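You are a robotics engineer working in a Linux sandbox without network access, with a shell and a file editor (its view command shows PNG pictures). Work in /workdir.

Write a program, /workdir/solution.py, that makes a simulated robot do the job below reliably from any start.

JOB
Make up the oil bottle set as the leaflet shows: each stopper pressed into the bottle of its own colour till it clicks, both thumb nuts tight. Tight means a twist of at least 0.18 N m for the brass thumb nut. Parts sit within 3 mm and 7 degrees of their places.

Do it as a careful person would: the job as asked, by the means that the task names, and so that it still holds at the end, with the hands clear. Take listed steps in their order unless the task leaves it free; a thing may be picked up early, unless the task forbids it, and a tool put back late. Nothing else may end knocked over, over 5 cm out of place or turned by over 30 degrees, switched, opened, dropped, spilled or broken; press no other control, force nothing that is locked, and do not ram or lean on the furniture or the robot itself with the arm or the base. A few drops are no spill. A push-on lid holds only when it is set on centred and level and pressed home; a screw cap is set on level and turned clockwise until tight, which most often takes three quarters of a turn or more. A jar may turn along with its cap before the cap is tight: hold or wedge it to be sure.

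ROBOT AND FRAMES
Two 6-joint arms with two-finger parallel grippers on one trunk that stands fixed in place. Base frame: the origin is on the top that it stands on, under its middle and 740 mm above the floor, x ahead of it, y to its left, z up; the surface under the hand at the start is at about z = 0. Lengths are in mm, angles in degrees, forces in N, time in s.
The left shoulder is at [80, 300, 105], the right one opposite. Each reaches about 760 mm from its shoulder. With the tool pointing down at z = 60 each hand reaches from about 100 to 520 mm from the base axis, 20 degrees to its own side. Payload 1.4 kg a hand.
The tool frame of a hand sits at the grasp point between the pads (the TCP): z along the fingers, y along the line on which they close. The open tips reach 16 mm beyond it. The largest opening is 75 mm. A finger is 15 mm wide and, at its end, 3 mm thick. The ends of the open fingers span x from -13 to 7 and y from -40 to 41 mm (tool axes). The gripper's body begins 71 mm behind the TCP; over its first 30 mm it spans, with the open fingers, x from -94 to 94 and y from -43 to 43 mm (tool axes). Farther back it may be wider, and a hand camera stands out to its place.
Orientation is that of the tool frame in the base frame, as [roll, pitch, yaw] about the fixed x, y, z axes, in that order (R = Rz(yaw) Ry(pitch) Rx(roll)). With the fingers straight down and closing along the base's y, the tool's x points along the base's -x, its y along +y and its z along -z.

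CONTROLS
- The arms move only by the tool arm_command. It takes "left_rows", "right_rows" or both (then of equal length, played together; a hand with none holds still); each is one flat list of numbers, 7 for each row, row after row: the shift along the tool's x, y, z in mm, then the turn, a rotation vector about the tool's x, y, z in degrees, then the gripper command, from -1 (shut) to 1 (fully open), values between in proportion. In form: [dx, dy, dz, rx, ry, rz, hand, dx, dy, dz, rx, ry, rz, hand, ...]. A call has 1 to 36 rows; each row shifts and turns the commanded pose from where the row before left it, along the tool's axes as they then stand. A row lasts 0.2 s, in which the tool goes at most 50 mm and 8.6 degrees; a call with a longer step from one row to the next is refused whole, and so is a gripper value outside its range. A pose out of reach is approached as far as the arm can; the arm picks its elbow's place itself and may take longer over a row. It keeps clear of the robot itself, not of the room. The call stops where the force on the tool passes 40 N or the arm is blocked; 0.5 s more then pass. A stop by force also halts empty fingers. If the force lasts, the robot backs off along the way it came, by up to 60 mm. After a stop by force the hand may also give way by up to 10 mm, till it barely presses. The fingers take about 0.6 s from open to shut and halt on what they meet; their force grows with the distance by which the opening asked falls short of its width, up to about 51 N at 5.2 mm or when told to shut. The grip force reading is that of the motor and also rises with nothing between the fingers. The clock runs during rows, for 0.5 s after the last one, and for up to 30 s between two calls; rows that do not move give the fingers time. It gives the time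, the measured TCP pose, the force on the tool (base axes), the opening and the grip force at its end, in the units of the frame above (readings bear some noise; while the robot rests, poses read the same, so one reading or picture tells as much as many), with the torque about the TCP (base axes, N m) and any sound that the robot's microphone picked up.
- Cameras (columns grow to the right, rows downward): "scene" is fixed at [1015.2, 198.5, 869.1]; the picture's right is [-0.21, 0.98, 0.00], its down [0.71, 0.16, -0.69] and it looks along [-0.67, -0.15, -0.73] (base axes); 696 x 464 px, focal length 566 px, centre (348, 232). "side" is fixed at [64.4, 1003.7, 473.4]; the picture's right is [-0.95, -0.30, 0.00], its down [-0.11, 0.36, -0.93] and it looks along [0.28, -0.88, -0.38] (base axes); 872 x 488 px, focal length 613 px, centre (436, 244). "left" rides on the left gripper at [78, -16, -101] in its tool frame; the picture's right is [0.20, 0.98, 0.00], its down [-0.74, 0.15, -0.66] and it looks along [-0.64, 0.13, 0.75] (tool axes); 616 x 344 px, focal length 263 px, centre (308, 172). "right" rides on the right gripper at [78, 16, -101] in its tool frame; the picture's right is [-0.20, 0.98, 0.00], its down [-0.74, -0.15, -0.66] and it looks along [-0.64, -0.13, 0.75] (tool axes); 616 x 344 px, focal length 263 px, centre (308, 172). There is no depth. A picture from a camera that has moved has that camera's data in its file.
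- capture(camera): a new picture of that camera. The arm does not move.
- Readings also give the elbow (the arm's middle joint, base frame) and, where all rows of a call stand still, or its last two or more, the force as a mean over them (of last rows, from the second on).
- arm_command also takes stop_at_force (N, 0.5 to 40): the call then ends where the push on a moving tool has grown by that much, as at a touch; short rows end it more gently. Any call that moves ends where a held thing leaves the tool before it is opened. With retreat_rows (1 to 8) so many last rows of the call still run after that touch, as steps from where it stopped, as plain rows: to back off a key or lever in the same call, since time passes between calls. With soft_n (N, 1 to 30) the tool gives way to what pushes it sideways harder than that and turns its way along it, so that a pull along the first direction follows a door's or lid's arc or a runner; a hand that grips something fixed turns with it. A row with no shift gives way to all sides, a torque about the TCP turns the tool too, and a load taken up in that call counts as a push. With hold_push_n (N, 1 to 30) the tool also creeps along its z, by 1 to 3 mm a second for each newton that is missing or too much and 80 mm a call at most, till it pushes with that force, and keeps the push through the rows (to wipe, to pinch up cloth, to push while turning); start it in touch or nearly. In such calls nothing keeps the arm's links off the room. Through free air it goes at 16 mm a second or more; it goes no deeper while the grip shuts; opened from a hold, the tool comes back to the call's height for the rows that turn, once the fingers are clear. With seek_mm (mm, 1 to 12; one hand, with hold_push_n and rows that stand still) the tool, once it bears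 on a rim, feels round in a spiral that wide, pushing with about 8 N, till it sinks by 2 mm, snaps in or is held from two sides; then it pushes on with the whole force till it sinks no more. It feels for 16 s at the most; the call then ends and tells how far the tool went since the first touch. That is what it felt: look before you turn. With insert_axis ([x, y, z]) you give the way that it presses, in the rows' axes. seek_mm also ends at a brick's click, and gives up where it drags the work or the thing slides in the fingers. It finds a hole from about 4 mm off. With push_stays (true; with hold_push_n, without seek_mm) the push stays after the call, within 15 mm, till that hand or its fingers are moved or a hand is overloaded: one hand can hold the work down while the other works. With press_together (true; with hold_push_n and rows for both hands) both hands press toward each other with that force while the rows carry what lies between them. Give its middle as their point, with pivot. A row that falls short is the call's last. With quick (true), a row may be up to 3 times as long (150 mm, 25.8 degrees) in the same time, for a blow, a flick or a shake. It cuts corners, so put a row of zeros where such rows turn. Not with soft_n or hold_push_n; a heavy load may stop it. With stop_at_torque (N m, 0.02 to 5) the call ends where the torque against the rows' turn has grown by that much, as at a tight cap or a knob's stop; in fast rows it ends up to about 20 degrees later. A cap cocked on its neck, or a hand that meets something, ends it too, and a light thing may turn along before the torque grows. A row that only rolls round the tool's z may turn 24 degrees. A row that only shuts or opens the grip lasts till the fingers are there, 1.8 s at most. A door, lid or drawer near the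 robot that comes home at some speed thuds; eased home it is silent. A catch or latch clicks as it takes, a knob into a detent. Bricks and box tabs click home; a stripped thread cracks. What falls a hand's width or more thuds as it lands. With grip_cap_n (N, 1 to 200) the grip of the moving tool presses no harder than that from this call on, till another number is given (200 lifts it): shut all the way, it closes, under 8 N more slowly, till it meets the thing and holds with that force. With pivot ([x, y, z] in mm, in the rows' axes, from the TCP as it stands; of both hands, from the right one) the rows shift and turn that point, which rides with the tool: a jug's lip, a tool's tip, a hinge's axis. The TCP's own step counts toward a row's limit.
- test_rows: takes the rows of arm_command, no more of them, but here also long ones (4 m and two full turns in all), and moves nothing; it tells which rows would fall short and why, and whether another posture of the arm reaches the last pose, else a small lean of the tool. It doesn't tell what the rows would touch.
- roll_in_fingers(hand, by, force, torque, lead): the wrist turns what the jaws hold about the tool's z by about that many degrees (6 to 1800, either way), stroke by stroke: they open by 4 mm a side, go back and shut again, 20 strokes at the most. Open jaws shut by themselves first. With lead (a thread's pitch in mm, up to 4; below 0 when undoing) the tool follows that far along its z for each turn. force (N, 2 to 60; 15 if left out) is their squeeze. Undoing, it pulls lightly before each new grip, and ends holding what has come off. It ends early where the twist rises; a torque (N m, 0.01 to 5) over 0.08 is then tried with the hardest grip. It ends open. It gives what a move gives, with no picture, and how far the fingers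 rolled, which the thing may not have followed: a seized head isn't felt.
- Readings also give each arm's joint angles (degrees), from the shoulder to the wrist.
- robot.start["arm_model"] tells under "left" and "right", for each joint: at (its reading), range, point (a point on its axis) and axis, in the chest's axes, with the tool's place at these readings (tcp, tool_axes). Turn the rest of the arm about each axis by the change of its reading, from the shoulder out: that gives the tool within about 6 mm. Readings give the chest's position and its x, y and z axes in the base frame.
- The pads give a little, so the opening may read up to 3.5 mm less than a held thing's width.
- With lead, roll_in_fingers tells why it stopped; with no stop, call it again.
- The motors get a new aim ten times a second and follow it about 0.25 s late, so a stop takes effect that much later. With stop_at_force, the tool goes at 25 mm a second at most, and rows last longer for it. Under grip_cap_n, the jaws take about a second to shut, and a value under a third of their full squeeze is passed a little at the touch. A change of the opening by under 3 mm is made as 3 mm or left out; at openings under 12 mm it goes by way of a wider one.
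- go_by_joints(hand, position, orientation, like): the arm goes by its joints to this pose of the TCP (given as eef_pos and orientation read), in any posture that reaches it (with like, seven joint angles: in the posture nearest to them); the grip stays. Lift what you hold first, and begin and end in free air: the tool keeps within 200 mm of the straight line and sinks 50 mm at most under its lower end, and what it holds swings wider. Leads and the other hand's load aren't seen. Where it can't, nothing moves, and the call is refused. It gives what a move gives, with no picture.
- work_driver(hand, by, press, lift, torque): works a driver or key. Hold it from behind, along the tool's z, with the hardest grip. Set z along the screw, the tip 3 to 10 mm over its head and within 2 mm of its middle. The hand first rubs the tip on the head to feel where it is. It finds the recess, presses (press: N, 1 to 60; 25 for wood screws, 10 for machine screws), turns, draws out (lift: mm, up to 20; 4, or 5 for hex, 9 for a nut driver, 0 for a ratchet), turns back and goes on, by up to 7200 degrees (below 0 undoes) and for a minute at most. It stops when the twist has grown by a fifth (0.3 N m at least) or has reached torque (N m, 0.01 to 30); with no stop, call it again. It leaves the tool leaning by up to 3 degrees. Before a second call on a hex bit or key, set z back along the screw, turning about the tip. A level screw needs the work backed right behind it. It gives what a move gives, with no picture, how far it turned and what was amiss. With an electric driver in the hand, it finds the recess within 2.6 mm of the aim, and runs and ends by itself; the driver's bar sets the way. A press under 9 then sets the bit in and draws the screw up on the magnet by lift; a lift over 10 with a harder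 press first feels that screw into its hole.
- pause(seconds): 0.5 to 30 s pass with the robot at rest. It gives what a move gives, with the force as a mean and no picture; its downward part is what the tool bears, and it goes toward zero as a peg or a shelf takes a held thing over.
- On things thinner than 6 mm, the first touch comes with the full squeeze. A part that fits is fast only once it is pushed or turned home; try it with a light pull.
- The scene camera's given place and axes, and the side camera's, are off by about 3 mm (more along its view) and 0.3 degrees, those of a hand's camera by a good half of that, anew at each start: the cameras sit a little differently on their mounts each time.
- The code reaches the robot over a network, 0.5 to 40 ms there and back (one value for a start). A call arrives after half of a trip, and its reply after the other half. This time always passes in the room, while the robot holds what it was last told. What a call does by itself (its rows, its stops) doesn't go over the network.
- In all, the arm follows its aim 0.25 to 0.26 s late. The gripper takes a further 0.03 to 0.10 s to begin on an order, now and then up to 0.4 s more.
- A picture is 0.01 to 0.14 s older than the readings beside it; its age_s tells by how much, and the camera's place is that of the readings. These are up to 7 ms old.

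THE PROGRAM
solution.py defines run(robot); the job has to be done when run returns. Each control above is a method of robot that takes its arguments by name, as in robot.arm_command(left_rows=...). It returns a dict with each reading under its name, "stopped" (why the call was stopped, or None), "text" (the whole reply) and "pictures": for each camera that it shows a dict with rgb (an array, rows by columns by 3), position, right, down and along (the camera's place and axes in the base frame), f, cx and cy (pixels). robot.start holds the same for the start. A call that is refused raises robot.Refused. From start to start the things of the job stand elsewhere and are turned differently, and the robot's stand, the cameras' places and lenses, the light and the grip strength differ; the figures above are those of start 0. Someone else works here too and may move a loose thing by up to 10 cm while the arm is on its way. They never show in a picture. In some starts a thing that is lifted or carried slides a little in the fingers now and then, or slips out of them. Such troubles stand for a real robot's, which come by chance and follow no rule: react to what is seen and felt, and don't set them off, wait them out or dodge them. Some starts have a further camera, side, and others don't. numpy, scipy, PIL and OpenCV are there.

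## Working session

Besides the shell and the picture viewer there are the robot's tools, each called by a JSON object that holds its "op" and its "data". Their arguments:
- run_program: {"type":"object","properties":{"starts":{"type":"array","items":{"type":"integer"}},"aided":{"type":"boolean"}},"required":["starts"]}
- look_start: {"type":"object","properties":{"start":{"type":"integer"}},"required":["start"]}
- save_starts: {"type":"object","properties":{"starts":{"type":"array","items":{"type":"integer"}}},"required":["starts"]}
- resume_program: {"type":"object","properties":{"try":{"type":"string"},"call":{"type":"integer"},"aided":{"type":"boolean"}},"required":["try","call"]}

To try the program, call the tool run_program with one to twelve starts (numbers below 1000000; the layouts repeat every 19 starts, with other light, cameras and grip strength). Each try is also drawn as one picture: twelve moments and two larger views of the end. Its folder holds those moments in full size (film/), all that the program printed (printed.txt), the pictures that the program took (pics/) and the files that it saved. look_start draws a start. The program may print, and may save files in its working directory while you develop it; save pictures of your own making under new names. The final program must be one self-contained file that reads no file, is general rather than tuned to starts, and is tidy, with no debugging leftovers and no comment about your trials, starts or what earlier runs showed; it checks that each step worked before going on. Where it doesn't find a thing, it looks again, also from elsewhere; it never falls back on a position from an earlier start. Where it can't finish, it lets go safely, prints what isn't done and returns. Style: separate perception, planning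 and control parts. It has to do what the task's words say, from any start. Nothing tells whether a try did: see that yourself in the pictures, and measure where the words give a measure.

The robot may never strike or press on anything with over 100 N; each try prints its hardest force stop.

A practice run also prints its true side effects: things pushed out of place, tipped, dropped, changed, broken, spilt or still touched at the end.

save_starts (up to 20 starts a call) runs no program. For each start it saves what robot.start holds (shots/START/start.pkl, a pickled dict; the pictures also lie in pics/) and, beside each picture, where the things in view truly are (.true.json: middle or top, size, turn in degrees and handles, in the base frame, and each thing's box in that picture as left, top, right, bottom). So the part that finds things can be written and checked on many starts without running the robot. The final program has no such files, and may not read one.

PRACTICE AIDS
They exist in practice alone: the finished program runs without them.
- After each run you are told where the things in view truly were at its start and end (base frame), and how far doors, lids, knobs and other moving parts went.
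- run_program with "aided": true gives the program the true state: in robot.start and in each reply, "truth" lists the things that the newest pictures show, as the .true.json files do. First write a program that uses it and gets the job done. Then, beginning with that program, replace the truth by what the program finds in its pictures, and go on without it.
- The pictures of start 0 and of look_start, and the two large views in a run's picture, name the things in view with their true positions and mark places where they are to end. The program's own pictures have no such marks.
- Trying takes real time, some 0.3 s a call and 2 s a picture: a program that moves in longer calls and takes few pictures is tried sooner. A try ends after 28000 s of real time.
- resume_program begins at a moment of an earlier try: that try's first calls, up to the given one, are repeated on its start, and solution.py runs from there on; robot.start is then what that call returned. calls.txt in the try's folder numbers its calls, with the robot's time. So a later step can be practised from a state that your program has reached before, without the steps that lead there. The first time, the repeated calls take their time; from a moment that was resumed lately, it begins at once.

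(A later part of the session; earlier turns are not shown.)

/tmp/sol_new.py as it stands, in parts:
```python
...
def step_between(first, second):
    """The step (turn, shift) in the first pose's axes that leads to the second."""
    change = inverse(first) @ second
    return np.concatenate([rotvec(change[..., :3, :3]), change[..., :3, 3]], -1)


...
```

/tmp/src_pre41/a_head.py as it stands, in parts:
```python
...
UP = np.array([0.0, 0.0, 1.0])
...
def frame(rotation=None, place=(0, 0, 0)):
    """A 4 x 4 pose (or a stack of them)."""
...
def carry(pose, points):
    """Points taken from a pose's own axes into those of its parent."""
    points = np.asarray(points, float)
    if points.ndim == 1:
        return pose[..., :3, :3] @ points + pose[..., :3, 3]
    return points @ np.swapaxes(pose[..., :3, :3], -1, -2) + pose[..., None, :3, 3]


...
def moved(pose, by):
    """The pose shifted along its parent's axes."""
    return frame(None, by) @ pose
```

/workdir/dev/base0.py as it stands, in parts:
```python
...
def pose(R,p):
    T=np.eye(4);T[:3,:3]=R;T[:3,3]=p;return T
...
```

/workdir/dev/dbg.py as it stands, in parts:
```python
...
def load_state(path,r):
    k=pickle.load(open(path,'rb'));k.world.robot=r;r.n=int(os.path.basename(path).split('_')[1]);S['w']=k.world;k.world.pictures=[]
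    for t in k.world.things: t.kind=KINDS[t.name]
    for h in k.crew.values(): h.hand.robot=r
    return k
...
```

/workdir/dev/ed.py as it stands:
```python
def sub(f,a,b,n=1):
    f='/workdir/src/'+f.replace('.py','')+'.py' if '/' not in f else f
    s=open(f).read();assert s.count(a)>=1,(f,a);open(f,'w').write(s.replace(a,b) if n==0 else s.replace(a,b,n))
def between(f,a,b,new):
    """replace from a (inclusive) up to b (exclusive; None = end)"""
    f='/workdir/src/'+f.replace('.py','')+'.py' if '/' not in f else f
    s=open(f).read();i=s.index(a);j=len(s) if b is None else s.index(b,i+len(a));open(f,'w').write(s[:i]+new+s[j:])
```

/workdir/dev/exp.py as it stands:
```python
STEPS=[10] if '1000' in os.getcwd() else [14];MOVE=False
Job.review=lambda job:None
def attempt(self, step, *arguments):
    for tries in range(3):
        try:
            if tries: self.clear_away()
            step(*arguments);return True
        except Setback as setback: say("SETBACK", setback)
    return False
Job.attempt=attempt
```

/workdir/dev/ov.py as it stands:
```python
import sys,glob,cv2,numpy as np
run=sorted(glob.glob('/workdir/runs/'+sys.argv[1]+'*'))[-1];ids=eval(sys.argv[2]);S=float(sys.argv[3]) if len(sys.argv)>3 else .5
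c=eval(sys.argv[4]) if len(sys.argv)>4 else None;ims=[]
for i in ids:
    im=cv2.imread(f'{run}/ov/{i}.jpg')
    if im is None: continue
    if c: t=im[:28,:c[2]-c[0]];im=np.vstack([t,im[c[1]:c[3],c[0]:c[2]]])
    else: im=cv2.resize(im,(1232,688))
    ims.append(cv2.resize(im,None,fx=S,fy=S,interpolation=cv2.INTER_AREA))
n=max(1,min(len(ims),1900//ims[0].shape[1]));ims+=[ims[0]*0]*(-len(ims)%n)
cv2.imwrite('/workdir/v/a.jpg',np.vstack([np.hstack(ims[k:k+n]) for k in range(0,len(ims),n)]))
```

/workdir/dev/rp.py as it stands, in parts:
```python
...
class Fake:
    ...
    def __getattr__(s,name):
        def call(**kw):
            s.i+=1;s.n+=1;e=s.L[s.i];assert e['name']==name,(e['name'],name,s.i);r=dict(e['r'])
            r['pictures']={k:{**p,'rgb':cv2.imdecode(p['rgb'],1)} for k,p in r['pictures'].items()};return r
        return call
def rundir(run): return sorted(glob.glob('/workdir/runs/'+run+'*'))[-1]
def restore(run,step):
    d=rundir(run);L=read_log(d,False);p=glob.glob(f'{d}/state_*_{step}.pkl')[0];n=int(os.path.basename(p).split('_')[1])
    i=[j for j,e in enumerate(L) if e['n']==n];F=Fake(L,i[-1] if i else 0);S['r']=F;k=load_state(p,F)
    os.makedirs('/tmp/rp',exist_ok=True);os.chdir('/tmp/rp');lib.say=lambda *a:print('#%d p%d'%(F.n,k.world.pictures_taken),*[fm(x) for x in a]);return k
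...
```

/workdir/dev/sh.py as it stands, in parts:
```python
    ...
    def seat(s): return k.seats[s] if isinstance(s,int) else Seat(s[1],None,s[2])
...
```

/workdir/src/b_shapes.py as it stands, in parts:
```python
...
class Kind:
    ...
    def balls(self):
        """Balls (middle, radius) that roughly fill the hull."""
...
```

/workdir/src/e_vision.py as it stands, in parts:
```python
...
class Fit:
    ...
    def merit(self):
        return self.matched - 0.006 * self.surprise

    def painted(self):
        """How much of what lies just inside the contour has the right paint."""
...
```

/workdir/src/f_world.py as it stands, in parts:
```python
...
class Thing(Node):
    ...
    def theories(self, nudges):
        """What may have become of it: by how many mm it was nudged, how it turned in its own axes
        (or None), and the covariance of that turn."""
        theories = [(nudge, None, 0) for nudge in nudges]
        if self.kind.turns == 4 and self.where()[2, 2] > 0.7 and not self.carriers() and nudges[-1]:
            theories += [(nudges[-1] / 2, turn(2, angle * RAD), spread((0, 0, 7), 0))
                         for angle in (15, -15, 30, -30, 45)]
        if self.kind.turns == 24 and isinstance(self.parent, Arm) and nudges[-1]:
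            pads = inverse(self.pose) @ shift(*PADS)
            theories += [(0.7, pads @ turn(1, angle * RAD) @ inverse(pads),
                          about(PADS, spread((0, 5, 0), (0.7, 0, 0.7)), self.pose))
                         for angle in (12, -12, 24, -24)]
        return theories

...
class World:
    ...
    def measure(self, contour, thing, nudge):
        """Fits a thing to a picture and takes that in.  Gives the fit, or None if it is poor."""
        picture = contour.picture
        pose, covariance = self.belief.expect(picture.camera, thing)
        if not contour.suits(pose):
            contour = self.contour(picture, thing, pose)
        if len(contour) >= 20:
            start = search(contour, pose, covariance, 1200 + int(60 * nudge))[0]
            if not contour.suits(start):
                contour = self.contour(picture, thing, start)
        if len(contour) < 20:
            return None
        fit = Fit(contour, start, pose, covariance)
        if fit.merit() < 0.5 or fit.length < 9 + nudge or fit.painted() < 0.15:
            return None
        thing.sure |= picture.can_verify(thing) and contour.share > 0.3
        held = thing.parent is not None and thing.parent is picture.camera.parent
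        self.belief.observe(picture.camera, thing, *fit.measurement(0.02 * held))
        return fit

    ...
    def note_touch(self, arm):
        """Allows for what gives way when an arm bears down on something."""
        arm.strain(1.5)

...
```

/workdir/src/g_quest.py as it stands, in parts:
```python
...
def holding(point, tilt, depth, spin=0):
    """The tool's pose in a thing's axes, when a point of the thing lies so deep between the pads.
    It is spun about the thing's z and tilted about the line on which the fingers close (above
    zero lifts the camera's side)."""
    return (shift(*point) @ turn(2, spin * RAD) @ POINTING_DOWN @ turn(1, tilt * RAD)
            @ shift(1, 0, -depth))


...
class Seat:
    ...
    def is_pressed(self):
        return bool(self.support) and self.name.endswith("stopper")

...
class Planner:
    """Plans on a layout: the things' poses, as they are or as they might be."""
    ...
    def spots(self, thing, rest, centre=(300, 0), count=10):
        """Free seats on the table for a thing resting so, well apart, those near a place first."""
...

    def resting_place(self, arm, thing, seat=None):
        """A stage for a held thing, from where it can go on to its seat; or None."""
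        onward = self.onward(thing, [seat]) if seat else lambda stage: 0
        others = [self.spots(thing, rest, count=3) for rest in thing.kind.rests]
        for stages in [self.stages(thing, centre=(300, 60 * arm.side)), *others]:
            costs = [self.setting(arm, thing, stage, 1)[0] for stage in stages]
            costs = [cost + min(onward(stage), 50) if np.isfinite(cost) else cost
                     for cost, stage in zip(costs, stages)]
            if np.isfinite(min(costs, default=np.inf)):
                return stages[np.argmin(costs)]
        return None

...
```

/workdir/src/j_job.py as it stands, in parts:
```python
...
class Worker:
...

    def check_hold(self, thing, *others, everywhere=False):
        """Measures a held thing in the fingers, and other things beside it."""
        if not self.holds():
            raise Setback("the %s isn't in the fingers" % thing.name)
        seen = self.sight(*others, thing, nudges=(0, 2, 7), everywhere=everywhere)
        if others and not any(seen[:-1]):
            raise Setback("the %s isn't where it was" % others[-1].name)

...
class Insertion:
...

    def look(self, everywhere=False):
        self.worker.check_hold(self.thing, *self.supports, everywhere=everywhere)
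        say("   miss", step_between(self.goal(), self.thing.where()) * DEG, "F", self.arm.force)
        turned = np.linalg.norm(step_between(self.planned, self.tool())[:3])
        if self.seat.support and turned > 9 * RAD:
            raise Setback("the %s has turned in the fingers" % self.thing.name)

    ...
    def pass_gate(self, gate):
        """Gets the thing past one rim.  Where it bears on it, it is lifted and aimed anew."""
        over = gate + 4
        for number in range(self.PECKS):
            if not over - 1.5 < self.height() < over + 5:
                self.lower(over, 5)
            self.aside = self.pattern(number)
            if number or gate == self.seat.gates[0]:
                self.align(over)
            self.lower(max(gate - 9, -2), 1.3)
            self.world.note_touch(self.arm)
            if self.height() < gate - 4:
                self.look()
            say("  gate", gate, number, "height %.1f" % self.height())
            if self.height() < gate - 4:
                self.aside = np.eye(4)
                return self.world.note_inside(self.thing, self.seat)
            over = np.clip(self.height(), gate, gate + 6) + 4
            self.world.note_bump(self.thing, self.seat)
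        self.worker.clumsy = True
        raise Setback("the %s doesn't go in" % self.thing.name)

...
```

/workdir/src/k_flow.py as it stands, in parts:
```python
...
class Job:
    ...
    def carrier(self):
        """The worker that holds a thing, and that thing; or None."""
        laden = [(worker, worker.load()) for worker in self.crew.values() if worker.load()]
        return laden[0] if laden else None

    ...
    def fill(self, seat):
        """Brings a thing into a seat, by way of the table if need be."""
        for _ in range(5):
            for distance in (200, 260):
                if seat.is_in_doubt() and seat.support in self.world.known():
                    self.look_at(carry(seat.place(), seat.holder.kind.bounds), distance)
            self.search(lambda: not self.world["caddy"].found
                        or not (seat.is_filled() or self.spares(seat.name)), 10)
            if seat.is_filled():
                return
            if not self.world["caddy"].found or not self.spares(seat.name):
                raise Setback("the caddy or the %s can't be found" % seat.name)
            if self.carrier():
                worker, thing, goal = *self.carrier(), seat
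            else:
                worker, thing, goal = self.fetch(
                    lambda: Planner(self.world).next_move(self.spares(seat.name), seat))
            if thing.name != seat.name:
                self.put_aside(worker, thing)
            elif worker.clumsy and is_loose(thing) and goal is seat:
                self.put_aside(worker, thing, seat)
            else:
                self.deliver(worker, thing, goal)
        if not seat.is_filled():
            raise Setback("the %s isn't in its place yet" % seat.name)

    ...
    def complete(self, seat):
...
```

```bash
cd /workdir && : > dev/exp.py && python - <<'E'
import sys;sys.path.insert(0,'dev')
from ed import *
sub('src/f_world.py','''        if fit.merit() < 0.5 or fit.length < 9 + nudge or fit.painted() < 0.15:
            return None
''','''        needs_paint = nudge or not isinstance(thing.parent, Arm)
        if fit.merit() < 0.5 or fit.length < 9 + nudge or needs_paint and fit.painted() < 0.15:
            return None
''')
sub('src/f_world.py','isinstance(self.parent, Arm) and nudges[-1]:','isinstance(self.parent, Arm) and nudges[-1] > 2:')
sub('src/j_job.py','''    def check_hold(self, thing, *others, everywhere=False):
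        """Measures a held thing in the fingers, and other things beside it."""''','''    def check_hold(self, thing, *others, everywhere=False, slip=7):
        """Measures a held thing, which may have slipped by some mm, and other things beside it."""''')
sub('src/j_job.py','nudges=(0, 2, 7), everywhere=everywhere)','nudges=(0, 2, slip), everywhere=everywhere)')
sub('src/j_job.py','''    def look(self, everywhere=False):
        self.worker.check_hold(self.thing, *self.supports, everywhere=everywhere)''','''    def look(self, **options):
        self.worker.check_hold(self.thing, *self.supports, **options)''')
sub('src/j_job.py','''        self.world.note_touch(self.arm)
        self.look()
        height =''','''        self.world.note_touch(self.arm)
        self.look(slip=2 if self.seat.is_pressed() else 7)
        height =''')
sub('src/k_flow.py','''                worker, thing, goal = *self.carrier(), seat
''','''                worker, thing, goal = *self.carrier(), seat
                worker.check_hold(thing)
''')
sub('src/g_quest.py','''    def resting_place(self, arm, thing, seat=None):
        """A stage for a held thing, from where it can go on to its seat; or None."""
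        onward = self.onward(thing, [seat]) if seat else lambda stage: 0
        others = [self.spots(thing, rest, count=3) for rest in thing.kind.rests]
''','''    def resting_place(self, arm, thing, seat=None):
        """A stage for a held thing, from where it can go on to its seat; or None.  A small thing
        that is held askew may be set down so, to topple the last bit."""
        onward, rests = self.onward(thing, [seat]) if seat else lambda stage: 0, [*thing.kind.rests]
        if thing.kind.size < 70:
            askew = frame((holding((0, 0, 0), -15, 0) @ thing.pose)[:3, :3])
            rests.append(moved(askew, -UP * carry(askew, thing.kind.bounds)[:, 2].min()))
        others = [self.spots(thing, rest, count=3) for rest in rests]
''')
E
grep -n "def frame" -A10 src/a_head.py; python - <<'E'
import sys;sys.path.insert(0,'/workdir/dev')
from dbg import *
for n in ('nut','collar','black stopper','black bottle'): print(n,KINDS[n].size)
E
```

```text
40:def frame(rotation=None, place=(0, 0, 0)):
41-    """A 4 x 4 pose (or a stack of them)."""
42-    rotation = np.eye(3) if rotation is None else rotation
43-    place = np.asarray(place, float)
44-    pose = np.zeros(np.broadcast_shapes(rotation.shape[:-2], place.shape[:-1]) + (4, 4))
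45-    pose[..., :3, :3] = rotation
46-    pose[..., :3, 3] = place
47-    pose[..., 3, 3] = 1
48-    return pose
49-
50-
nut 40.099875311526844
collar 57.62811813689564
black stopper 50.49673256756322
black bottle 146.23269128344728
```

```bash
cd /workdir && python - <<'E'
import sys;sys.path.insert(0,'dev')
from ed import *
sub('src/g_quest.py','''            askew = frame((holding((0, 0, 0), -15, 0) @ thing.pose)[:3, :3])
            rests.append(moved(askew, -UP * carry(askew, thing.kind.bounds)[:, 2].min()))
''','''            askew, balls = frame((holding((0, 0, 0), -15, 0) @ thing.pose)[:3, :3]), thing.kind.balls
            rests.append(moved(askew, UP * (balls[:, 3] - balls[:, :3] @ askew[2, :3]).max()))
''')
sub('dev/rp.py',"s.i+=1;s.n+=1;e=s.L[s.i];assert","s.i+=1;s.n+=1\n            while s.L[s.i]['name']=='capture' and (name!='capture' or s.L[s.i]['kw']!=kw): s.i+=1;s.n+=1\n            e=s.L[s.i];assert")
E
cat > /tmp/t9.py <<'E'
import sys;sys.path.insert(0,'/workdir/dev')
from rp import *
k=restore('045_start1000','10');w=k.world
try: k.complete(k.seats[10])
except (Setback,AssertionError) as e: print('SB',e)
import glob
k=load_state(glob.glob('/tmp/rp/state_*_x.pkl')[0],S['r']);w=k.world
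wk,t=k.carrier();print(step_between(np.eye(4),t.pose)*DEG)
s=Planner(w).resting_place(wk.arm,t,k.seats[10]);print(s and s.pose.round(2))
E
python /tmp/t9.py 2>&1 | tail -22
```

```text
    ~~~~~~~~~^^^^^^
  File "/workdir/src/k_flow.py", line 193, in fill
    self.deliver(worker, thing, goal)
    ~~~~~~~~~~~~^^^^^^^^^^^^^^^^^^^^^
  File "/workdir/src/k_flow.py", line 125, in deliver
    worker.let_go(seat)
    ~~~~~~~~~~~~~^^^^^^
  File "/workdir/src/j_job.py", line 196, in let_go
    self.open_up()
    ~~~~~~~~~~~~^^
  File "/workdir/src/j_job.py", line 191, in open_up
    self.hand.glide(self.hand.joints()[None], shake=0.7)
    ~~~~~~~~~~~~~~~^^^^^^^^^^^^^^^^^^^^^^^^^^^^^^^^^^^^^
  File "/workdir/src/h_control.py", line 129, in glide
    self.send(rows + tail)
    ~~~~~~~~~^^^^^^^^^^^^^
  File "/workdir/src/h_control.py", line 49, in send
    reply = self.robot.arm_command(**{self.arm.name + "_rows": flat}, **options)
  File "/workdir/dev/rp.py", line 10, in call
    while s.L[s.i]['name']=='capture' and (name!='capture' or s.L[s.i]['kw']!=kw): s.i+=1;s.n+=1
          ~~~^^^^^
IndexError: list index out of range
```

```bash
cd /workdir && sed -i 's/except (Setback,AssertionError)/except (Setback,AssertionError,IndexError)/' /tmp/t9.py && python /tmp/t9.py 2>&1 | grep -v "^#[0-9]* p[0-9]*$" | tail -22
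```

```text
#33 p13    miss [-0.3 -0.4 -0.3 -35.5 19.1 -4.0] F [0.8 -0.4 0.0]
#35 p14    miss [0.0 -0.2 -0.1 -0.0 -1.2 1.0] F [-0.3 -0.2 2.9]
#35 p14   down -0.6
#42 p16 == black stopper left 7.1 to black bottle [0.0 0.0 128.0] hold [0.0 -66.0 0.0 -5.9 0.0 9.5]
#49 p19   off [-0.3 -0.9 0.4] sunk 0.0
#50 p19 gripped black stopper opening 25.8
#61 p25    miss [0.0 0.2 0.2 -1.2 0.7 42.4] F [-1.3 0.2 -0.1]
#65 p27    miss [0.0 0.6 0.0 -0.8 2.5 16.9] F [-0.4 1.0 -0.3]
#68 p29    miss [0.4 1.7 -0.1 1.3 0.9 18.3] F [1.0 -0.8 0.7]
#71 p31    miss [-0.0 0.1 -0.1 -0.8 0.3 19.3] F [-0.1 0.0 -0.3]
#76 p35    miss [0.1 0.0 0.1 -0.9 -0.5 5.9] F [1.5 -0.9 1.2]
#76 p35   gate 16 0 height 5.9
#79 p37    miss [0.3 -0.6 -0.0 -0.5 0.1 3.0] F [-0.6 -0.4 0.5]
#79 p37   down 3.0
#80 p37   pressed 11 [] [365.7 -258.3 228.6] [-1.1 1.8 -0.6]
#83 p37   pressed 15 [] [365.7 -258.4 228.8] [-2.3 2.0 -0.3]
SB list index out of range
[   0.38 -146.56    0.49    3.24   -0.12   11.63]
[[   0.82    0.5     0.27  210.  ]
 [  -0.48    0.86   -0.16 -100.  ]
 [  -0.32    0.01    0.95   16.39]
 [   0.      0.      0.      1.  ]]
```

```bash
cd /workdir && cat solution.py dev/cfg.py; cat dev/exp.py; awk 'length>100 {print FILENAME": "FNR}' src/*.py
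```

```text
import sys; sys.path.insert(0,'/workdir/dev')
from pj import run
MOVE=True;STEPS=None
src/f_world.py: 284
src/g_quest.py: 380
src/h_control.py: 53
src/k_flow.py: 91
```

{"op": "run_program", "data": {"starts": [1004,1005,1006,1007,1008,1009,1010,1011]}}

```text
start 1004: the program ran to its end; ended at 2474 s after 1255 calls; force stops 0; side effects: none; picture: runs/046_start1004/film.png
truly, at the start (base frame, mm): oak caddy middle [328.0, -92.0, 105.0], turned -94.0 degrees; pale divider middle [285.0, 212.0, 34.0], turned -93.0 degrees; dark divider middle [333.0, 210.0, 34.0], turned -93.0 degrees; oak handle middle [497.0, 208.0, 29.0], turned -68.0 degrees; green oil bottle middle [184.0, -418.0, 64.0], turned 12.0 degrees; cork drip collar middle [438.0, -282.0, 6.0], turned 74.0 degrees; black oil bottle middle [512.0, -103.0, 64.0], turned -133.0 degrees; cork drip collar middle [546.0, -330.0, 6.0], turned 117.0 degrees; white oil bottle middle [306.0, -405.0, 64.0], turned 39.0 degrees; cork drip collar middle [113.0, -437.0, 6.0], turned 100.0 degrees; blue oil bottle middle [475.0, -469.0, 64.0], turned -139.0 degrees; cork drip collar middle [285.0, -258.0, 6.0], turned -40.0 degrees; brass thumb nut middle [436.0, 352.0, 8.0], turned -119.0 degrees; brass thumb nut middle [432.0, 39.0, 8.0], turned 79.0 degrees; green stopper middle [70.0, 117.0, 13.0], turned 130.0 degrees; black stopper middle [154.0, 351.0, 13.0], turned -152.0 degrees
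truly, at the end (base frame, mm): oak caddy middle [322.0, -86.0, 105.0], turned -101.0 degrees; pale divider middle [323.0, -86.0, 38.0], turned -101.0 degrees; dark divider middle [322.0, -87.0, 38.0], turned -10.0 degrees; oak handle middle [323.0, -87.0, 191.0], turned -100.0 degrees; green oil bottle middle [359.0, -61.0, 74.0], turned 169.0 degrees; cork drip collar middle [348.0, -121.0, 106.0], turned 169.0 degrees; black oil bottle middle [347.0, -121.0, 74.0], turned 171.0 degrees; cork drip collar middle [301.0, -51.0, 106.0], turned 167.0 degrees; white oil bottle middle [300.0, -51.0, 74.0], turned -9.0 degrees; cork drip collar middle [289.0, -109.0, 106.0], turned -152.0 degrees; blue oil bottle middle [289.0, -110.0, 74.0], turned -12.0 degrees; cork drip collar middle [358.0, -61.0, 106.0], turned -67.0 degrees; brass thumb nut middle [307.0, -167.0, 205.0], turned 93.0 degrees; brass thumb nut middle [337.0, -5.0, 205.0], turned 11.0 degrees; green stopper middle [359.0, -61.0, 140.0], turned 179.0 degrees; black stopper middle [347.0, -121.0, 140.0], turned -165.0 degrees
Setback: no way found to take the next part to its place
The set is made up.

start 1005: the program ran to its end; ended at 1790 s after 856 calls; force stops 0; side effects: none; picture: runs/046_start1005/film.png
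truly, at the start (base frame, mm): oak caddy middle [260.0, -371.0, 105.0], turned -28.0 degrees; pale divider middle [154.0, 54.0, 34.0], turned -73.0 degrees; dark divider middle [200.0, 68.0, 34.0], turned -73.0 degrees; oak handle middle [476.0, 104.0, 29.0], turned -93.0 degrees; green oil bottle middle [307.0, -103.0, 64.0], turned -89.0 degrees; cork drip collar middle [292.0, -204.0, 6.0], turned -175.0 degrees; black oil bottle middle [587.0, -255.0, 64.0], turned -178.0 degrees; cork drip collar middle [501.0, -175.0, 6.0], turned 61.0 degrees; white oil bottle middle [423.0, -356.0, 64.0], turned -172.0 degrees; cork drip collar middle [300.0, -546.0, 6.0], turned 93.0 degrees; blue oil bottle middle [442.0, -553.0, 64.0], turned 129.0 degrees; cork drip collar middle [553.0, -405.0, 6.0], turned -90.0 degrees; brass thumb nut middle [363.0, 223.0, 8.0], turned 19.0 degrees; brass thumb nut middle [558.0, 115.0, 8.0], turned 143.0 degrees; green stopper middle [417.0, -160.0, 14.0], turned -38.0 degrees; black stopper middle [296.0, 157.0, 14.0], turned 29.0 degrees
truly, at the end (base frame, mm): oak caddy middle [274.0, -83.0, 105.0], turned 21.0 degrees; pale divider middle [274.0, -83.0, 38.0], turned -159.0 degrees; dark divider middle [273.0, -83.0, 38.0], turned -69.0 degrees; oak handle middle [476.0, 104.0, 29.0], turned -93.0 degrees; green oil bottle middle [235.0, -65.0, 74.0], turned -71.0 degrees; cork drip collar middle [291.0, -45.0, 106.0], turned -49.0 degrees; black oil bottle middle [291.0, -43.0, 74.0], turned 111.0 degrees; cork drip collar middle [314.0, -101.0, 106.0], turned -130.0 degrees; white oil bottle middle [256.0, -121.0, 74.0], turned -159.0 degrees; cork drip collar middle [233.0, -66.0, 106.0], turned -163.0 degrees;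 blue oil bottle middle [314.0, -100.0, 74.0], turned -160.0 degrees; cork drip collar middle [256.0, -121.0, 107.0], turned -39.0 degrees; brass thumb nut middle [363.0, 223.0, 8.0], turned 19.0 degrees; brass thumb nut middle [558.0, 115.0, 8.0], turned 143.0 degrees; green stopper middle [235.0, -65.0, 140.0], turned -33.0 degrees; black stopper middle [291.0, -43.0, 140.0], turned 48.0 degrees
Setback: the green bottle isn't where it was
Setback: the black bottle isn't where it was
Setback: the white stopper isn't where it was
Setback: the caddy or the white stopper can't be found
Setback: the white stopper isn't where it was
Setback: the white stopper isn't where it was
Setback: the white stopper isn't where it was
Setback: the white stopper isn't where it was
Setback: the white stopper isn't where it was
Not done: the white stopper isn't in place.
Not done: the handle isn't in place.
Not done: the nut isn't in place.
Not done: the nut isn't in place.

start 1006: the program ran to its end; ended at 2401 s after 1234 calls; force stops 0; side effects: none; picture: runs/046_start1006/film.png
truly, at the start (base frame, mm): oak caddy middle [294.0, 13.0, 105.0], turned -94.0 degrees; pale divider middle [290.0, 247.0, 34.0], turned -99.0 degrees; dark divider middle [337.0, 240.0, 34.0], turned -99.0 degrees; oak handle middle [515.0, 326.0, 29.0], turned -69.0 degrees; green oil bottle middle [469.0, 116.0, 64.0], turned -3.0 degrees; cork drip collar middle [54.0, -85.0, 6.0], turned -48.0 degrees; black oil bottle middle [459.0, 32.0, 64.0], turned -128.0 degrees; cork drip collar middle [441.0, -246.0, 6.0], turned -31.0 degrees; white oil bottle middle [435.0, -146.0, 64.0], turned -28.0 degrees; cork drip collar middle [260.0, -448.0, 6.0], turned -112.0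 degrees; blue oil bottle middle [176.0, -343.0, 64.0], turned 172.0 degrees; cork drip collar middle [453.0, -399.0, 6.0], turned 37.0 degrees; brass thumb nut middle [168.0, 416.0, 8.0], turned -146.0 degrees; brass thumb nut middle [264.0, 425.0, 8.0], turned 3.0 degrees; green stopper middle [196.0, 173.0, 13.0], turned 172.0 degrees; black stopper middle [535.0, 56.0, 14.0], turned -149.0 degrees
truly, at the end (base frame, mm): oak caddy middle [291.0, -34.0, 105.0], turned -22.0 degrees; pale divider middle [291.0, -34.0, 38.0], turned -22.0 degrees; dark divider middle [291.0, -34.0, 38.0], turned -112.0 degrees; oak handle middle [292.0, -35.0, 191.0], turned -22.0 degrees; green oil bottle middle [276.0, 2.0, 74.0], turned -22.0 degrees; cork drip collar middle [327.0, -14.0, 106.0], turned 37.0 degrees; black oil bottle middle [328.0, -15.0, 74.0], turned -113.0 degrees; cork drip collar middle [251.0, -50.0, 106.0], turned -145.0 degrees; white oil bottle middle [252.0, -51.0, 74.0], turned -22.0 degrees; cork drip collar middle [275.0, 2.0, 106.0], turned 47.0 degrees; blue oil bottle middle [309.0, -72.0, 74.0], turned 158.0 degrees; cork drip collar middle [309.0, -72.0, 106.0], turned 120.0 degrees; brass thumb nut middle [367.0, -65.0, 205.0], turned 38.0 degrees; brass thumb nut middle [215.0, -3.0, 205.0], turned 21.0 degrees; green stopper middle [276.0, 2.0, 140.0], turned 59.0 degrees; black stopper middle [328.0, -15.0, 140.0], turned -106.0 degrees
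The set is made up.

start 1007: the program ran to its end; ended at 2197 s after 1166 calls; force stops 0; side effects: none; picture: runs/046_start1007/film.png
truly, at the start (base frame, mm): oak caddy middle [474.0, -5.0, 105.0], turned -173.0 degrees; pale divider middle [293.0, 317.0, 34.0], turned -105.0 degrees; dark divider middle [340.0, 305.0, 34.0], turned -105.0 degrees; oak handle middle [502.0, 249.0, 29.0], turned -91.0 degrees; green oil bottle middle [240.0, -205.0, 64.0], turned -124.0 degrees; cork drip collar middle [387.0, 126.0, 6.0], turned -111.0 degrees; black oil bottle middle [447.0, -152.0, 64.0], turned -54.0 degrees; cork drip collar middle [159.0, 40.0, 6.0], turned 124.0 degrees; white oil bottle middle [549.0, -287.0, 64.0], turned -80.0 degrees; cork drip collar middle [386.0, -281.0, 6.0], turned -167.0 degrees; blue oil bottle middle [431.0, -367.0, 64.0], turned -115.0 degrees; cork drip collar middle [253.0, 73.0, 6.0], turned -116.0 degrees; brass thumb nut middle [157.0, 183.0, 8.0], turned 25.0 degrees; brass thumb nut middle [275.0, 477.0, 8.0], turned -100.0 degrees; green stopper middle [427.0, 482.0, 14.0], turned -87.0 degrees; black stopper middle [452.0, 338.0, 13.0], turned 179.0 degrees
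truly, at the end (base frame, mm): oak caddy middle [289.0, -76.0, 105.0], turned 157.0 degrees; pale divider middle [288.0, -75.0, 38.0], turned 157.0 degrees; dark divider middle [288.0, -76.0, 38.0], turned 67.0 degrees; oak handle middle [289.0, -75.0, 191.0], turned -23.0 degrees; green oil bottle middle [305.0, -114.0, 74.0], turned -112.0 degrees; cork drip collar middle [331.0, -59.0, 106.0], turned 76.0 degrees; black oil bottle middle [248.0, -92.0, 74.0], turned -21.0 degrees; cork drip collar middle [249.0, -91.0, 106.0], turned 13.0 degrees; white oil bottle middle [330.0, -60.0, 74.0], turned -23.0 degrees; cork drip collar middle [273.0, -38.0, 106.0], turned -84.0 degrees; blue oil bottle middle [274.0, -37.0, 74.0], turned -111.0 degrees; cork drip collar middle [304.0, -113.0, 106.0], turned 43.0 degrees; brass thumb nut middle [364.0, -108.0, 205.0], turned -179.0 degrees; brass thumb nut middle [213.0, -44.0, 205.0], turned 83.0 degrees; green stopper middle [305.0, -114.0, 140.0], turned 77.0 degrees; black stopper middle [248.0, -92.0, 140.0], turned 43.0 degrees
The set is made up.

start 1008: the program ran to its end; ended at 2249 s after 1177 calls; force stops 0; side effects: none; picture: runs/046_start1008/film.png
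truly, at the start (base frame, mm): oak caddy middle [449.0, 47.0, 105.0], turned 180.0 degrees; pale divider middle [290.0, 213.0, 34.0], turned -92.0 degrees; dark divider middle [338.0, 211.0, 34.0], turned -92.0 degrees; oak handle middle [477.0, 329.0, 29.0], turned -90.0 degrees; green oil bottle middle [329.0, -78.0, 64.0], turned 164.0 degrees; cork drip collar middle [333.0, -237.0, 6.0], turned -26.0 degrees; black oil bottle middle [521.0, -149.0, 64.0], turned -83.0 degrees; cork drip collar middle [583.0, -237.0, 6.0], turned 54.0 degrees; white oil bottle middle [256.0, -205.0, 64.0], turned 153.0 degrees; cork drip collar middle [179.0, -417.0, 6.0], turned -61.0 degrees; blue oil bottle middle [281.0, -339.0, 64.0], turned 158.0 degrees; cork drip collar middle [455.0, -387.0, 6.0], turned -37.0 degrees; brass thumb nut middle [252.0, 451.0, 8.0], turned -120.0 degrees; brass thumb nut middle [417.0, 497.0, 8.0], turned -14.0 degrees; green stopper middle [447.0, -100.0, 14.0], turned -51.0 degrees; black stopper middle [317.0, 410.0, 14.0], turned -175.0 degrees
truly, at the end (base frame, mm): oak caddy middle [287.0, -12.0, 105.0], turned -95.0 degrees; pale divider middle [287.0, -12.0, 38.0], turned -95.0 degrees; dark divider middle [286.0, -12.0, 38.0], turned -5.0 degrees; oak handle middle [287.0, -10.0, 191.0], turned 84.0 degrees; green oil bottle middle [320.0, 15.0, 74.0], turned -94.0 degrees; cork drip collar middle [255.0, -39.0, 106.0], turned -135.0 degrees; black oil bottle middle [313.0, -45.0, 74.0], turned -93.0 degrees; cork drip collar middle [260.0, 19.0, 106.0], turned 107.0 degrees; white oil bottle middle [260.0, 20.0, 74.0], turned 175.0 degrees; cork drip collar middle [313.0, -45.0, 107.0], turned 40.0 degrees; blue oil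 bottle middle [256.0, -39.0, 74.0], turned 86.0 degrees; cork drip collar middle [322.0, 15.0, 106.0], turned 122.0 degrees; brass thumb nut middle [294.0, 70.0, 205.0], turned 29.0 degrees; brass thumb nut middle [279.0, -93.0, 205.0], turned 161.0 degrees; green stopper middle [320.0, 15.0, 140.0], turned -119.0 degrees; black stopper middle [313.0, -45.0, 140.0], turned 94.0 degrees
Setback: the right arm was stopped in row 8 (right hand): the held thing left the tool; the commanded pose is now the measured one
The set is made up.

start 1009: the program ran to its end; ended at 2197 s after 1124 calls; force stops 0; side effects: none; picture: runs/046_start1009/film.png
truly, at the start (base frame, mm): oak caddy middle [248.0, 31.0, 105.0], turned 39.0 degrees; pale divider middle [296.0, 264.0, 34.0], turned -83.0 degrees; dark divider middle [343.0, 271.0, 34.0], turned -83.0 degrees; oak handle middle [493.0, 302.0, 29.0], turned -87.0 degrees; green oil bottle middle [204.0, -403.0, 64.0], turned 43.0 degrees; cork drip collar middle [414.0, 21.0, 6.0], turned -6.0 degrees; black oil bottle middle [522.0, -309.0, 64.0], turned 13.0 degrees; cork drip collar middle [460.0, -474.0, 6.0], turned -110.0 degrees; white oil bottle middle [519.0, -159.0, 64.0], turned 132.0 degrees; cork drip collar middle [324.0, -186.0, 6.0], turned 84.0 degrees; blue oil bottle middle [416.0, -143.0, 64.0], turned 30.0 degrees; cork drip collar middle [81.0, -64.0, 6.0], turned -173.0 degrees; brass thumb nut middle [231.0, 275.0, 8.0], turned 94.0 degrees; brass thumb nut middle [190.0, 215.0, 8.0], turned -27.0 degrees; green stopper middle [507.0, 85.0, 13.0], turned 156.0 degrees; black stopper middle [437.0, 119.0, 14.0], turned -123.0 degrees
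truly, at the end (base frame, mm): oak caddy middle [212.0, 2.0, 105.0], turned 128.0 degrees; pale divider middle [212.0, 2.0, 38.0], turned -52.0 degrees; dark divider middle [212.0, 2.0, 38.0], turned -143.0 degrees; oak handle middle [212.0, 3.0, 191.0], turned -53.0 degrees; green oil bottle middle [206.0, -38.0, 74.0], turned 37.0 degrees; cork drip collar middle [170.0, 9.0, 106.0], turned -14.0 degrees; black oil bottle middle [170.0, 10.0, 74.0], turned 128.0 degrees; cork drip collar middle [206.0, -37.0, 107.0], turned 47.0 degrees; white oil bottle middle [253.0, -2.0, 74.0], turned 128.0 degrees; cork drip collar middle [219.0, 45.0, 106.0], turned 121.0 degrees; blue oil bottle middle [218.0, 45.0, 74.0], turned 37.0 degrees; cork drip collar middle [254.0, -1.0, 106.0], turned 60.0 degrees; brass thumb nut middle [262.0, -63.0, 205.0], turned 103.0 degrees; brass thumb nut middle [162.0, 67.0, 205.0], turned -171.0 degrees; green stopper middle [206.0, -38.0, 140.0], turned 62.0 degrees; white stopper middle [253.0, -2.0, 140.0], turned 44.0 degrees
The set is made up.

start 1010: the program ran to its end; ended at 1485 s after 708 calls; force stops 0; side effects: none; picture: runs/046_start1010/film.png
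truly, at the start (base frame, mm): oak caddy middle [216.0, -40.0, 105.0], turned -86.0 degrees; pale divider middle [286.0, 256.0, 34.0], turned -80.0 degrees; dark divider middle [334.0, 265.0, 34.0], turned -80.0 degrees; oak handle middle [498.0, 301.0, 29.0], turned -86.0 degrees; green oil bottle middle [332.0, 36.0, 64.0], turned 91.0 degrees; cork drip collar middle [581.0, -230.0, 6.0], turned -161.0 degrees; black oil bottle middle [414.0, -205.0, 64.0], turned 58.0 degrees; cork drip collar middle [361.0, 125.0, 6.0], turned 14.0 degrees; white oil bottle middle [480.0, 126.0, 64.0], turned 159.0 degrees; cork drip collar middle [340.0, -315.0, 6.0], turned 164.0 degrees; blue oil bottle middle [439.0, -344.0, 64.0], turned -67.0 degrees; cork drip collar middle [336.0, -431.0, 6.0], turned -165.0 degrees; brass thumb nut middle [403.0, -7.0, 8.0], turned 43.0 degrees; brass thumb nut middle [173.0, 350.0, 8.0], turned 164.0 degrees; green stopper middle [593.0, 32.0, 12.0], turned 14.0 degrees; black stopper middle [105.0, 161.0, 14.0], turned -19.0 degrees
truly, at the end (base frame, mm): oak caddy middle [216.0, -39.0, 105.0], turned -86.0 degrees; pale divider middle [216.0, -39.0, 38.0], turned -87.0 degrees; dark divider middle [217.0, -39.0, 38.0], turned 4.0 degrees; oak handle middle [498.0, 301.0, 29.0], turned -86.0 degrees; green oil bottle middle [244.0, -7.0, 74.0], turned 92.0 degrees; cork drip collar middle [187.0, -12.0, 106.0], turned -98.0 degrees; black oil bottle middle [248.0, -65.0, 74.0], turned 93.0 degrees; cork drip collar middle [244.0, -7.0, 107.0], turned -118.0 degrees; white oil bottle middle [186.0, -12.0, 74.0], turned 93.0 degrees; cork drip collar middle [190.0, -71.0, 106.0], turned 77.0 degrees; blue oil bottle middle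 [189.0, -71.0, 74.0], turned 3.0 degrees; cork drip collar middle [248.0, -66.0, 106.0], turned -11.0 degrees; brass thumb nut middle [403.0, -7.0, 8.0], turned 43.0 degrees; brass thumb nut middle [173.0, 350.0, 8.0], turned 164.0 degrees; green stopper middle [593.0, 32.0, 12.0], turned 14.0 degrees; black stopper middle [248.0, -65.0, 140.0], turned 134.0 degrees
Setback: the caddy or the green stopper can't be found
Setback: the green stopper isn't where it was
Setback: the green stopper isn't where it was
Setback: the caddy or the green stopper can't be found
Setback: the green stopper isn't where it was
Setback: the green stopper isn't where it was
Setback: the caddy or the green stopper can't be found
Not done: the green stopper isn't in place.
Not done: the blue stopper isn't in place.
Not done: the white stopper isn't in place.
Not done: the handle isn't in place.
Not done: the nut isn't in place.
Not done: the nut isn't in place.

start 1011: the program ran to its end; ended at 2195 s after 1137 calls; force stops 0; side effects: none; picture: runs/046_start1011/film.png
truly, at the start (base frame, mm): oak caddy middle [320.0, 42.0, 105.0], turned 2.0 degrees; pale divider middle [231.0, 315.0, 34.0], turned -90.0 degrees; dark divider middle [279.0, 315.0, 34.0], turned -90.0 degrees; oak handle middle [437.0, 343.0, 29.0], turned -93.0 degrees; green oil bottle middle [131.0, 131.0, 64.0], turned 2.0 degrees; cork drip collar middle [558.0, -93.0, 6.0], turned -20.0 degrees; black oil bottle middle [235.0, -381.0, 64.0], turned -9.0 degrees; cork drip collar middle [43.0, -162.0, 6.0], turned -132.0 degrees; white oil bottle middle [498.0, -293.0, 64.0], turned -111.0 degrees; cork drip collar middle [361.0, -294.0, 6.0], turned 175.0 degrees; blue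 oil bottle middle [487.0, 18.0, 64.0], turned -61.0 degrees; cork drip collar middle [261.0, -111.0, 6.0], turned -177.0 degrees; brass thumb nut middle [206.0, 198.0, 8.0], turned -56.0 degrees; brass thumb nut middle [263.0, 519.0, 8.0], turned 14.0 degrees; green stopper middle [456.0, 202.0, 14.0], turned 171.0 degrees; black stopper middle [518.0, 393.0, 14.0], turned 3.0 degrees
truly, at the end (base frame, mm): oak caddy middle [217.0, -10.0, 105.0], turned 125.0 degrees; pale divider middle [217.0, -11.0, 38.0], turned 125.0 degrees; dark divider middle [217.0, -11.0, 38.0], turned -145.0 degrees; oak handle middle [216.0, -11.0, 191.0], turned 125.0 degrees; green oil bottle middle [211.0, -53.0, 74.0], turned 35.0 degrees; cork drip collar middle [225.0, 30.0, 106.0], turned -46.0 degrees; black oil bottle middle [175.0, -4.0, 74.0], turned 123.0 degrees; cork drip collar middle [260.0, -16.0, 106.0], turned -55.0 degrees; white oil bottle middle [259.0, -16.0, 74.0], turned -54.0 degrees; cork drip collar middle [176.0, -6.0, 106.0], turned -151.0 degrees; blue oil bottle middle [224.0, 28.0, 74.0], turned 124.0 degrees; cork drip collar middle [211.0, -53.0, 107.0], turned -126.0 degrees; brass thumb nut middle [170.0, 57.0, 205.0], turned -28.0 degrees; brass thumb nut middle [264.0, -77.0, 205.0], turned 160.0 degrees; green stopper middle [211.0, -53.0, 140.0], turned 68.0 degrees; black stopper middle [175.0, -4.0, 140.0], turned -6.0 degrees
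The set is made up.
```

```bash
cd /workdir; for s in 1005 1010; do echo == $s; grep -n -E "verify|search|SETBACK|==|reorient|in seat|stand" runs/046_start$s/say.txt | cut -c1-150 | awk '{ if (length($0)>0) print }' | tail -75; done
```

```text
== 1005
1:30 #9 p4 verify rest [474.0 107.0 11.5]
2:35 #12 p5 verify black bottle [587.2 -255.4 64.0]
3:39 #15 p6 verify blue bottle [441.4 -553.8 64.0]
4:45 #18 p7 verify white bottle [424.0 -356.4 64.0]
5:50 #20 p8 verify collar [552.8 -403.7 5.5]
6:273 #22 p9 stand [270.0 -80.0 -0.0] 20.0
7:290 #24 p10 SETBACK the green bottle isn't where it was
8:375 #34 p16 stand [270.0 -80.0 -0.0] 20.0
9:390 #36 p17 == green bottle right 9.1 to None [370.0 -260.0 0.0] hold [-5.2 -9.1 -59.8 -0.7 1.2 115.8]
15:416 #57 p25 == white stopper right 13.3 to None [330.0 80.0 13.3] hold [-0.0 -90.0 -0.0 -6.0 0.0 7.0]
21:444 #78 p33 == caddy right 1.3 to None [270.0 -80.0 -0.0] hold [0.0 -30.0 0.0 22.1 -62.5 35.2]
27:485 #105 p42 == pale divider right 9.0 to caddy [0.0 0.0 9.0] hold [0.0 0.0 180.0 37.0 -0.0 56.0]
30:514 #123 p51 reorient left [('green bottle', False), ('black bottle', np.float32(0.82)), ('white bottle', np.float32(0.78))]
32:520 #127 p53 reorient left [('green bottle', False), ('black bottle', np.float32(0.86)), ('white bottle', np.float32(0.79))]
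34:524 #130 p55 reorient left [('green bottle', False), ('black bottle', np.float32(0.9)), ('white bottle', np.float32(0.8))]
37:527 #133 p57 reorient left [('green bottle', False), ('black bottle', np.float32(0.87)), ('white bottle', np.float32(0.8))]
40:532 #138 p59 reorient left [('green bottle', False), ('black bottle', np.float32(0.92)), ('white bottle', np.float32(0.78))]
41:541 #144 p62 == dark divider right 1.7 to caddy [0.0 0.0 9.0] hold [15.7 -0.0 179.3 -34.0 0.0 55.7]
54:603 #190 p84 SETBACK the black bottle isn't where it was
55:621 #200 p90 search ['black bottle', 'white stopper']
56:628 #204 p92 == black bottle right 2.3 to caddy [29.5 30.0 9.0] hold [31.3 18.1 -116.8 -0.1 -0.1 116.2]
67:697 #251 p114 == green bottle right 1.2 to caddy [-29.5 30.0 9.0] hold [-6.5 -8.5 -74.8 -0.3 1.3 115.8]
78:754 #293 p134 == blue bottle right 1.4 to caddy [29.5 -30.0 9.0] hold [-42.8 5.6 159.8 -0.1 0.0 116.2]
89:817 #337 p156 == white bottle right 0.9 to caddy [-29.5 -30.0 9.0] hold [0.0 -10.0 0.0 -1.3 0.0 115.8]
100:886 #379 p176 == collar right 8.1 to black bottle [0.0 0.0 91.5] hold [-0.7 -5.0 -15.0 -1.6 0.4 15.4]
109:938 #419 p194 == collar right 5.5 to green bottle [0.0 0.0 91.5] hold [-3.3 -4.3 -74.9 -0.4 1.6 15.4]
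118:986 #458 p212 == collar right 5.7 to blue bottle [0.0 0.0 91.5] hold [-10.5 6.0 119.6 -0.2 0.4 15.6]
127:1031 #498 p230 == collar right 5.5 to white bottle [0.0 0.0 91.5] hold [10.5 6.0 -119.6 -0.2 -0.4 15.6]
136:1074 #538 p249 == black stopper left 7.3 to black bottle [0.0 0.0 128.0] hold [0.0 -78.0 0.0 -6.1 0.0 8.3]
150:1139 #581 p269 == green stopper right 13.3 to green bottle [0.0 0.0 128.0] hold [-10.2 -77.5 -12.6 -5.9 1.6 8.3]
163:1215 #632 p295 == blue stopper right 9.9 to blue bottle [0.0 0.0 128.0] hold [8.6 -65.6 13.3 -5.7 -1.5 9.5]
176:1284 #673 p313 search ['white stopper']
177:1288 #676 p314 search ['white stopper']
178:1291 #678 p315 search ['white stopper']
179:1303 #685 p317 SETBACK the white stopper isn't where it was
180:1318 #696 p323 search ['white stopper']
181:1323 #699 p324 search ['white stopper']
182:1326 #701 p325 search ['white stopper']
183:1329 #703 p326 search ['white stopper']
184:1332 #705 p327 search ['white stopper']
185:1335 #707 p328 search ['white stopper']
186:1337 #709 p329 search ['white stopper']
187:1341 #712 p330 search ['white stopper']
188:1345 #715 p331 search ['white stopper']
189:1350 #718 p332 search ['white stopper']
190:1354 #721 p333 SETBACK the caddy or the white stopper can't be found
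191:1365 #731 p339 search ['white stopper']
192:1376 #738 p341 == white stopper right 7.8 to white bottle [0.0 0.0 128.0] hold [0.0 -72.0 0.0 -6.0 0.0 8.9]
193:1380 #744 p345 SETBACK the white stopper isn't where it was
194:1395 #756 p351 search ['white stopper']
195:1400 #759 p352 search ['white stopper']
196:1408 #764 p354 SETBACK the white stopper isn't where it was
197:1421 #774 p360 search ['white stopper']
198:1426 #777 p361 search ['white stopper']
199:1428 #779 p362 search ['white stopper']
200:1431 #781 p363 search ['white stopper']
201:1439 #786 p365 SETBACK the white stopper isn't where it was
202:1452 #796 p371 search ['white stopper']
203:1457 #799 p372 search ['white stopper']
204:1460 #801 p373 search ['white stopper']
205:1461 #803 p374 search ['white stopper']
206:1465 #805 p375 search ['white stopper']
207:1467 #807 p376 search ['white stopper']
208:1479 #812 p378 SETBACK the white stopper isn't where it was
209:1493 #823 p384 search ['white stopper']
210:1499 #826 p385 search ['white stopper']
211:1502 #828 p386 search ['white stopper']
212:1505 #830 p387 search ['white stopper']
213:1508 #832 p388 search ['white stopper']
214:1516 #837 p390 SETBACK the white stopper isn't where it was
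== 1010
4:52 #18 p7 verify collar [581.9 -230.4 5.5]
5:55 #20 p8 verify nut [172.4 351.7 8.0]
6:61 #23 p9 verify white stopper [569.4 158.7 13.3]
7:65 #25 p10 search ['black stopper', 'green stopper']
8:74 #28 p11 search ['black stopper', 'green stopper']
9:81 #31 p12 search ['black stopper', 'green stopper']
10:88 #34 p13 search ['black stopper', 'green stopper']
11:96 #36 p14 search ['black stopper', 'green stopper']
12:103 #39 p15 search ['black stopper', 'green stopper']
13:108 #42 p16 search ['black stopper', 'green stopper']
14:112 #44 p17 search ['black stopper', 'green stopper']
15:121 #47 p18 search ['black stopper', 'green stopper']
16:131 #50 p19 search ['green stopper']
17:137 #53 p20 search ['green stopper']
18:142 #55 p21 search ['green stopper']
19:353 #66 p25 == pale divider left 9.2 to caddy [0.0 0.0 9.0] hold [0.0 0.0 0.0 -45.0 0.0 56.0]
29:415 #107 p45 == dark divider left 1.6 to caddy [0.0 0.0 9.0] hold [0.0 0.0 180.0 -35.0 0.0 56.0]
43:500 #158 p69 == black bottle right 0.7 to caddy [29.5 30.0 9.0] hold [-3.9 -9.5 -44.9 -0.9 0.9 115.8]
54:554 #199 p89 == green bottle left 1.5 to caddy [-29.5 30.0 9.0] hold [-10.5 -18.1 -59.4 -0.8 1.4 115.5]
66:619 #244 p111 == blue bottle right 1.1 to caddy [29.5 -30.0 9.0] hold [0.0 -10.0 0.0 -1.3 0.0 115.8]
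77:670 #286 p131 == white bottle left 1.7 to caddy [-29.5 -30.0 9.0] hold [-20.9 -12.1 -118.6 0.8 1.4 115.5]
88:730 #328 p151 == collar right 5.4 to black bottle [0.0 0.0 91.5] hold [-2.6 -4.5 -60.0 -0.8 1.5 15.4]
97:782 #366 p169 == collar left 5.7 to green bottle [0.0 0.0 91.5] hold [3.9 -9.5 44.9 -1.7 -1.7 15.2]
106:837 #405 p187 == collar right 4.8 to blue bottle [0.0 0.0 91.5] hold [7.9 7.9 -89.8 -0.0 -0.4 15.6]
115:898 #445 p205 == collar right 5.7 to white bottle [0.0 0.0 91.5] hold [-15.7 9.1 119.2 -0.6 1.0 15.5]
124:943 #481 p223 == black stopper left 14.4 to black bottle [0.0 0.0 128.0] hold [0.0 -78.0 0.0 -6.1 0.0 8.3]
136:1001 #518 p239 search ['green stopper']
137:1006 #522 p240 search ['green stopper']
138:1010 #525 p241 search ['green stopper']
139:1014 #528 p242 search ['green stopper']
140:1016 #530 p243 search ['green stopper']
141:1019 #533 p244 search ['green stopper']
142:1023 #536 p245 search ['green stopper']
143:1028 #539 p246 search ['green stopper']
144:1032 #542 p247 search ['green stopper']
145:1037 #545 p248 search ['green stopper', 'white stopper']
146:1040 #547 p249 SETBACK the caddy or the green stopper can't be found
147:1053 #557 p255 search ['green stopper']
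148:1057 #560 p256 search ['green stopper']
149:1060 #562 p257 search ['green stopper']
150:1062 #564 p258 search ['green stopper']
151:1066 #568 p260 SETBACK the green stopper isn't where it was
152:1078 #578 p266 search ['green stopper']
153:1082 #581 p267 search ['green stopper']
154:1084 #583 p268 search ['green stopper']
155:1088 #587 p270 SETBACK the green stopper isn't where it was
156:1101 #597 p276 search ['green stopper']
157:1106 #600 p277 search ['green stopper']
158:1108 #602 p278 search ['green stopper']
159:1110 #604 p279 search ['green stopper']
160:1113 #606 p280 search ['green stopper']
161:1115 #608 p281 search ['green stopper']
162:1118 #610 p282 search ['green stopper']
163:1120 #612 p283 search ['green stopper']
164:1122 #614 p284 search ['green stopper']
165:1124 #616 p285 search ['green stopper']
166:1127 #618 p286 SETBACK the caddy or the green stopper can't be found
167:1140 #628 p292 search ['green stopper']
168:1148 #633 p294 SETBACK the green stopper isn't where it was
169:1164 #644 p300 search ['green stopper']
170:1168 #647 p301 search ['green stopper']
171:1172 #649 p302 search ['green stopper']
172:1174 #651 p303 search ['green stopper']
173:1180 #655 p305 SETBACK the green stopper isn't where it was
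174:1194 #665 p311 search ['green stopper']
175:1198 #668 p312 search ['green stopper']
176:1200 #670 p313 search ['green stopper']
177:1203 #672 p314 search ['green stopper']
178:1205 #674 p315 search ['green stopper']
179:1208 #676 p316 search ['green stopper']
180:1210 #678 p317 search ['green stopper']
181:1212 #680 p318 search ['green stopper']
182:1217 #683 p319 search ['green stopper']
183:1224 #686 p320 search ['green stopper']
184:1227 #688 p321 SETBACK the caddy or the green stopper can't be found
```

```bash
cd /workdir && sed -n 7,22p runs/046_start1005/say.txt; python dev/ov.py 046_start1005 "[22,23,24,25,26,27,28,29,30,31,316,317]" 0.5
```

```text
290 #24 p10 SETBACK the green bottle isn't where it was
375 #34 p16 stand [270.0 -80.0 -0.0] 20.0
390 #36 p17 == green bottle right 9.1 to None [370.0 -260.0 0.0] hold [-5.2 -9.1 -59.8 -0.7 1.2 115.8]
396 #43 p20   off [-0.3 -0.1 1.4] sunk 0.0
397 #44 p20 gripped green bottle opening 24.4
403 #48 p22    miss [0.1 0.3 0.1 -0.7 -0.5 41.6] F [0.1 -0.9 -3.5]
406 #50 p23    miss [0.0 0.1 -0.1 -1.0 -0.5 -0.1] F [1.0 -0.7 -1.4]
406 #50 p23   down -0.1
416 #57 p25 == white stopper right 13.3 to None [330.0 80.0 13.3] hold [-0.0 -90.0 -0.0 -6.0 0.0 7.0]
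422 #64 p28   off [-0.2 0.2 0.0] sunk 0.0
423 #65 p28 gripped white stopper opening 25.5
432 #69 p30    miss [1.1 -0.3 0.1 -43.4 2.4 -3.5] F [-1.6 -1.4 0.1]
435 #71 p31    miss [0.0 0.3 -0.2 -1.3 -0.9 1.7] F [0.7 1.7 1.0]
435 #71 p31   down 1.2
444 #78 p33 == caddy right 1.3 to None [270.0 -80.0 -0.0] hold [0.0 -30.0 0.0 22.1 -62.5 35.2]
451 #86 p36   off [0.0 -0.4 0.7] sunk 0.0
```

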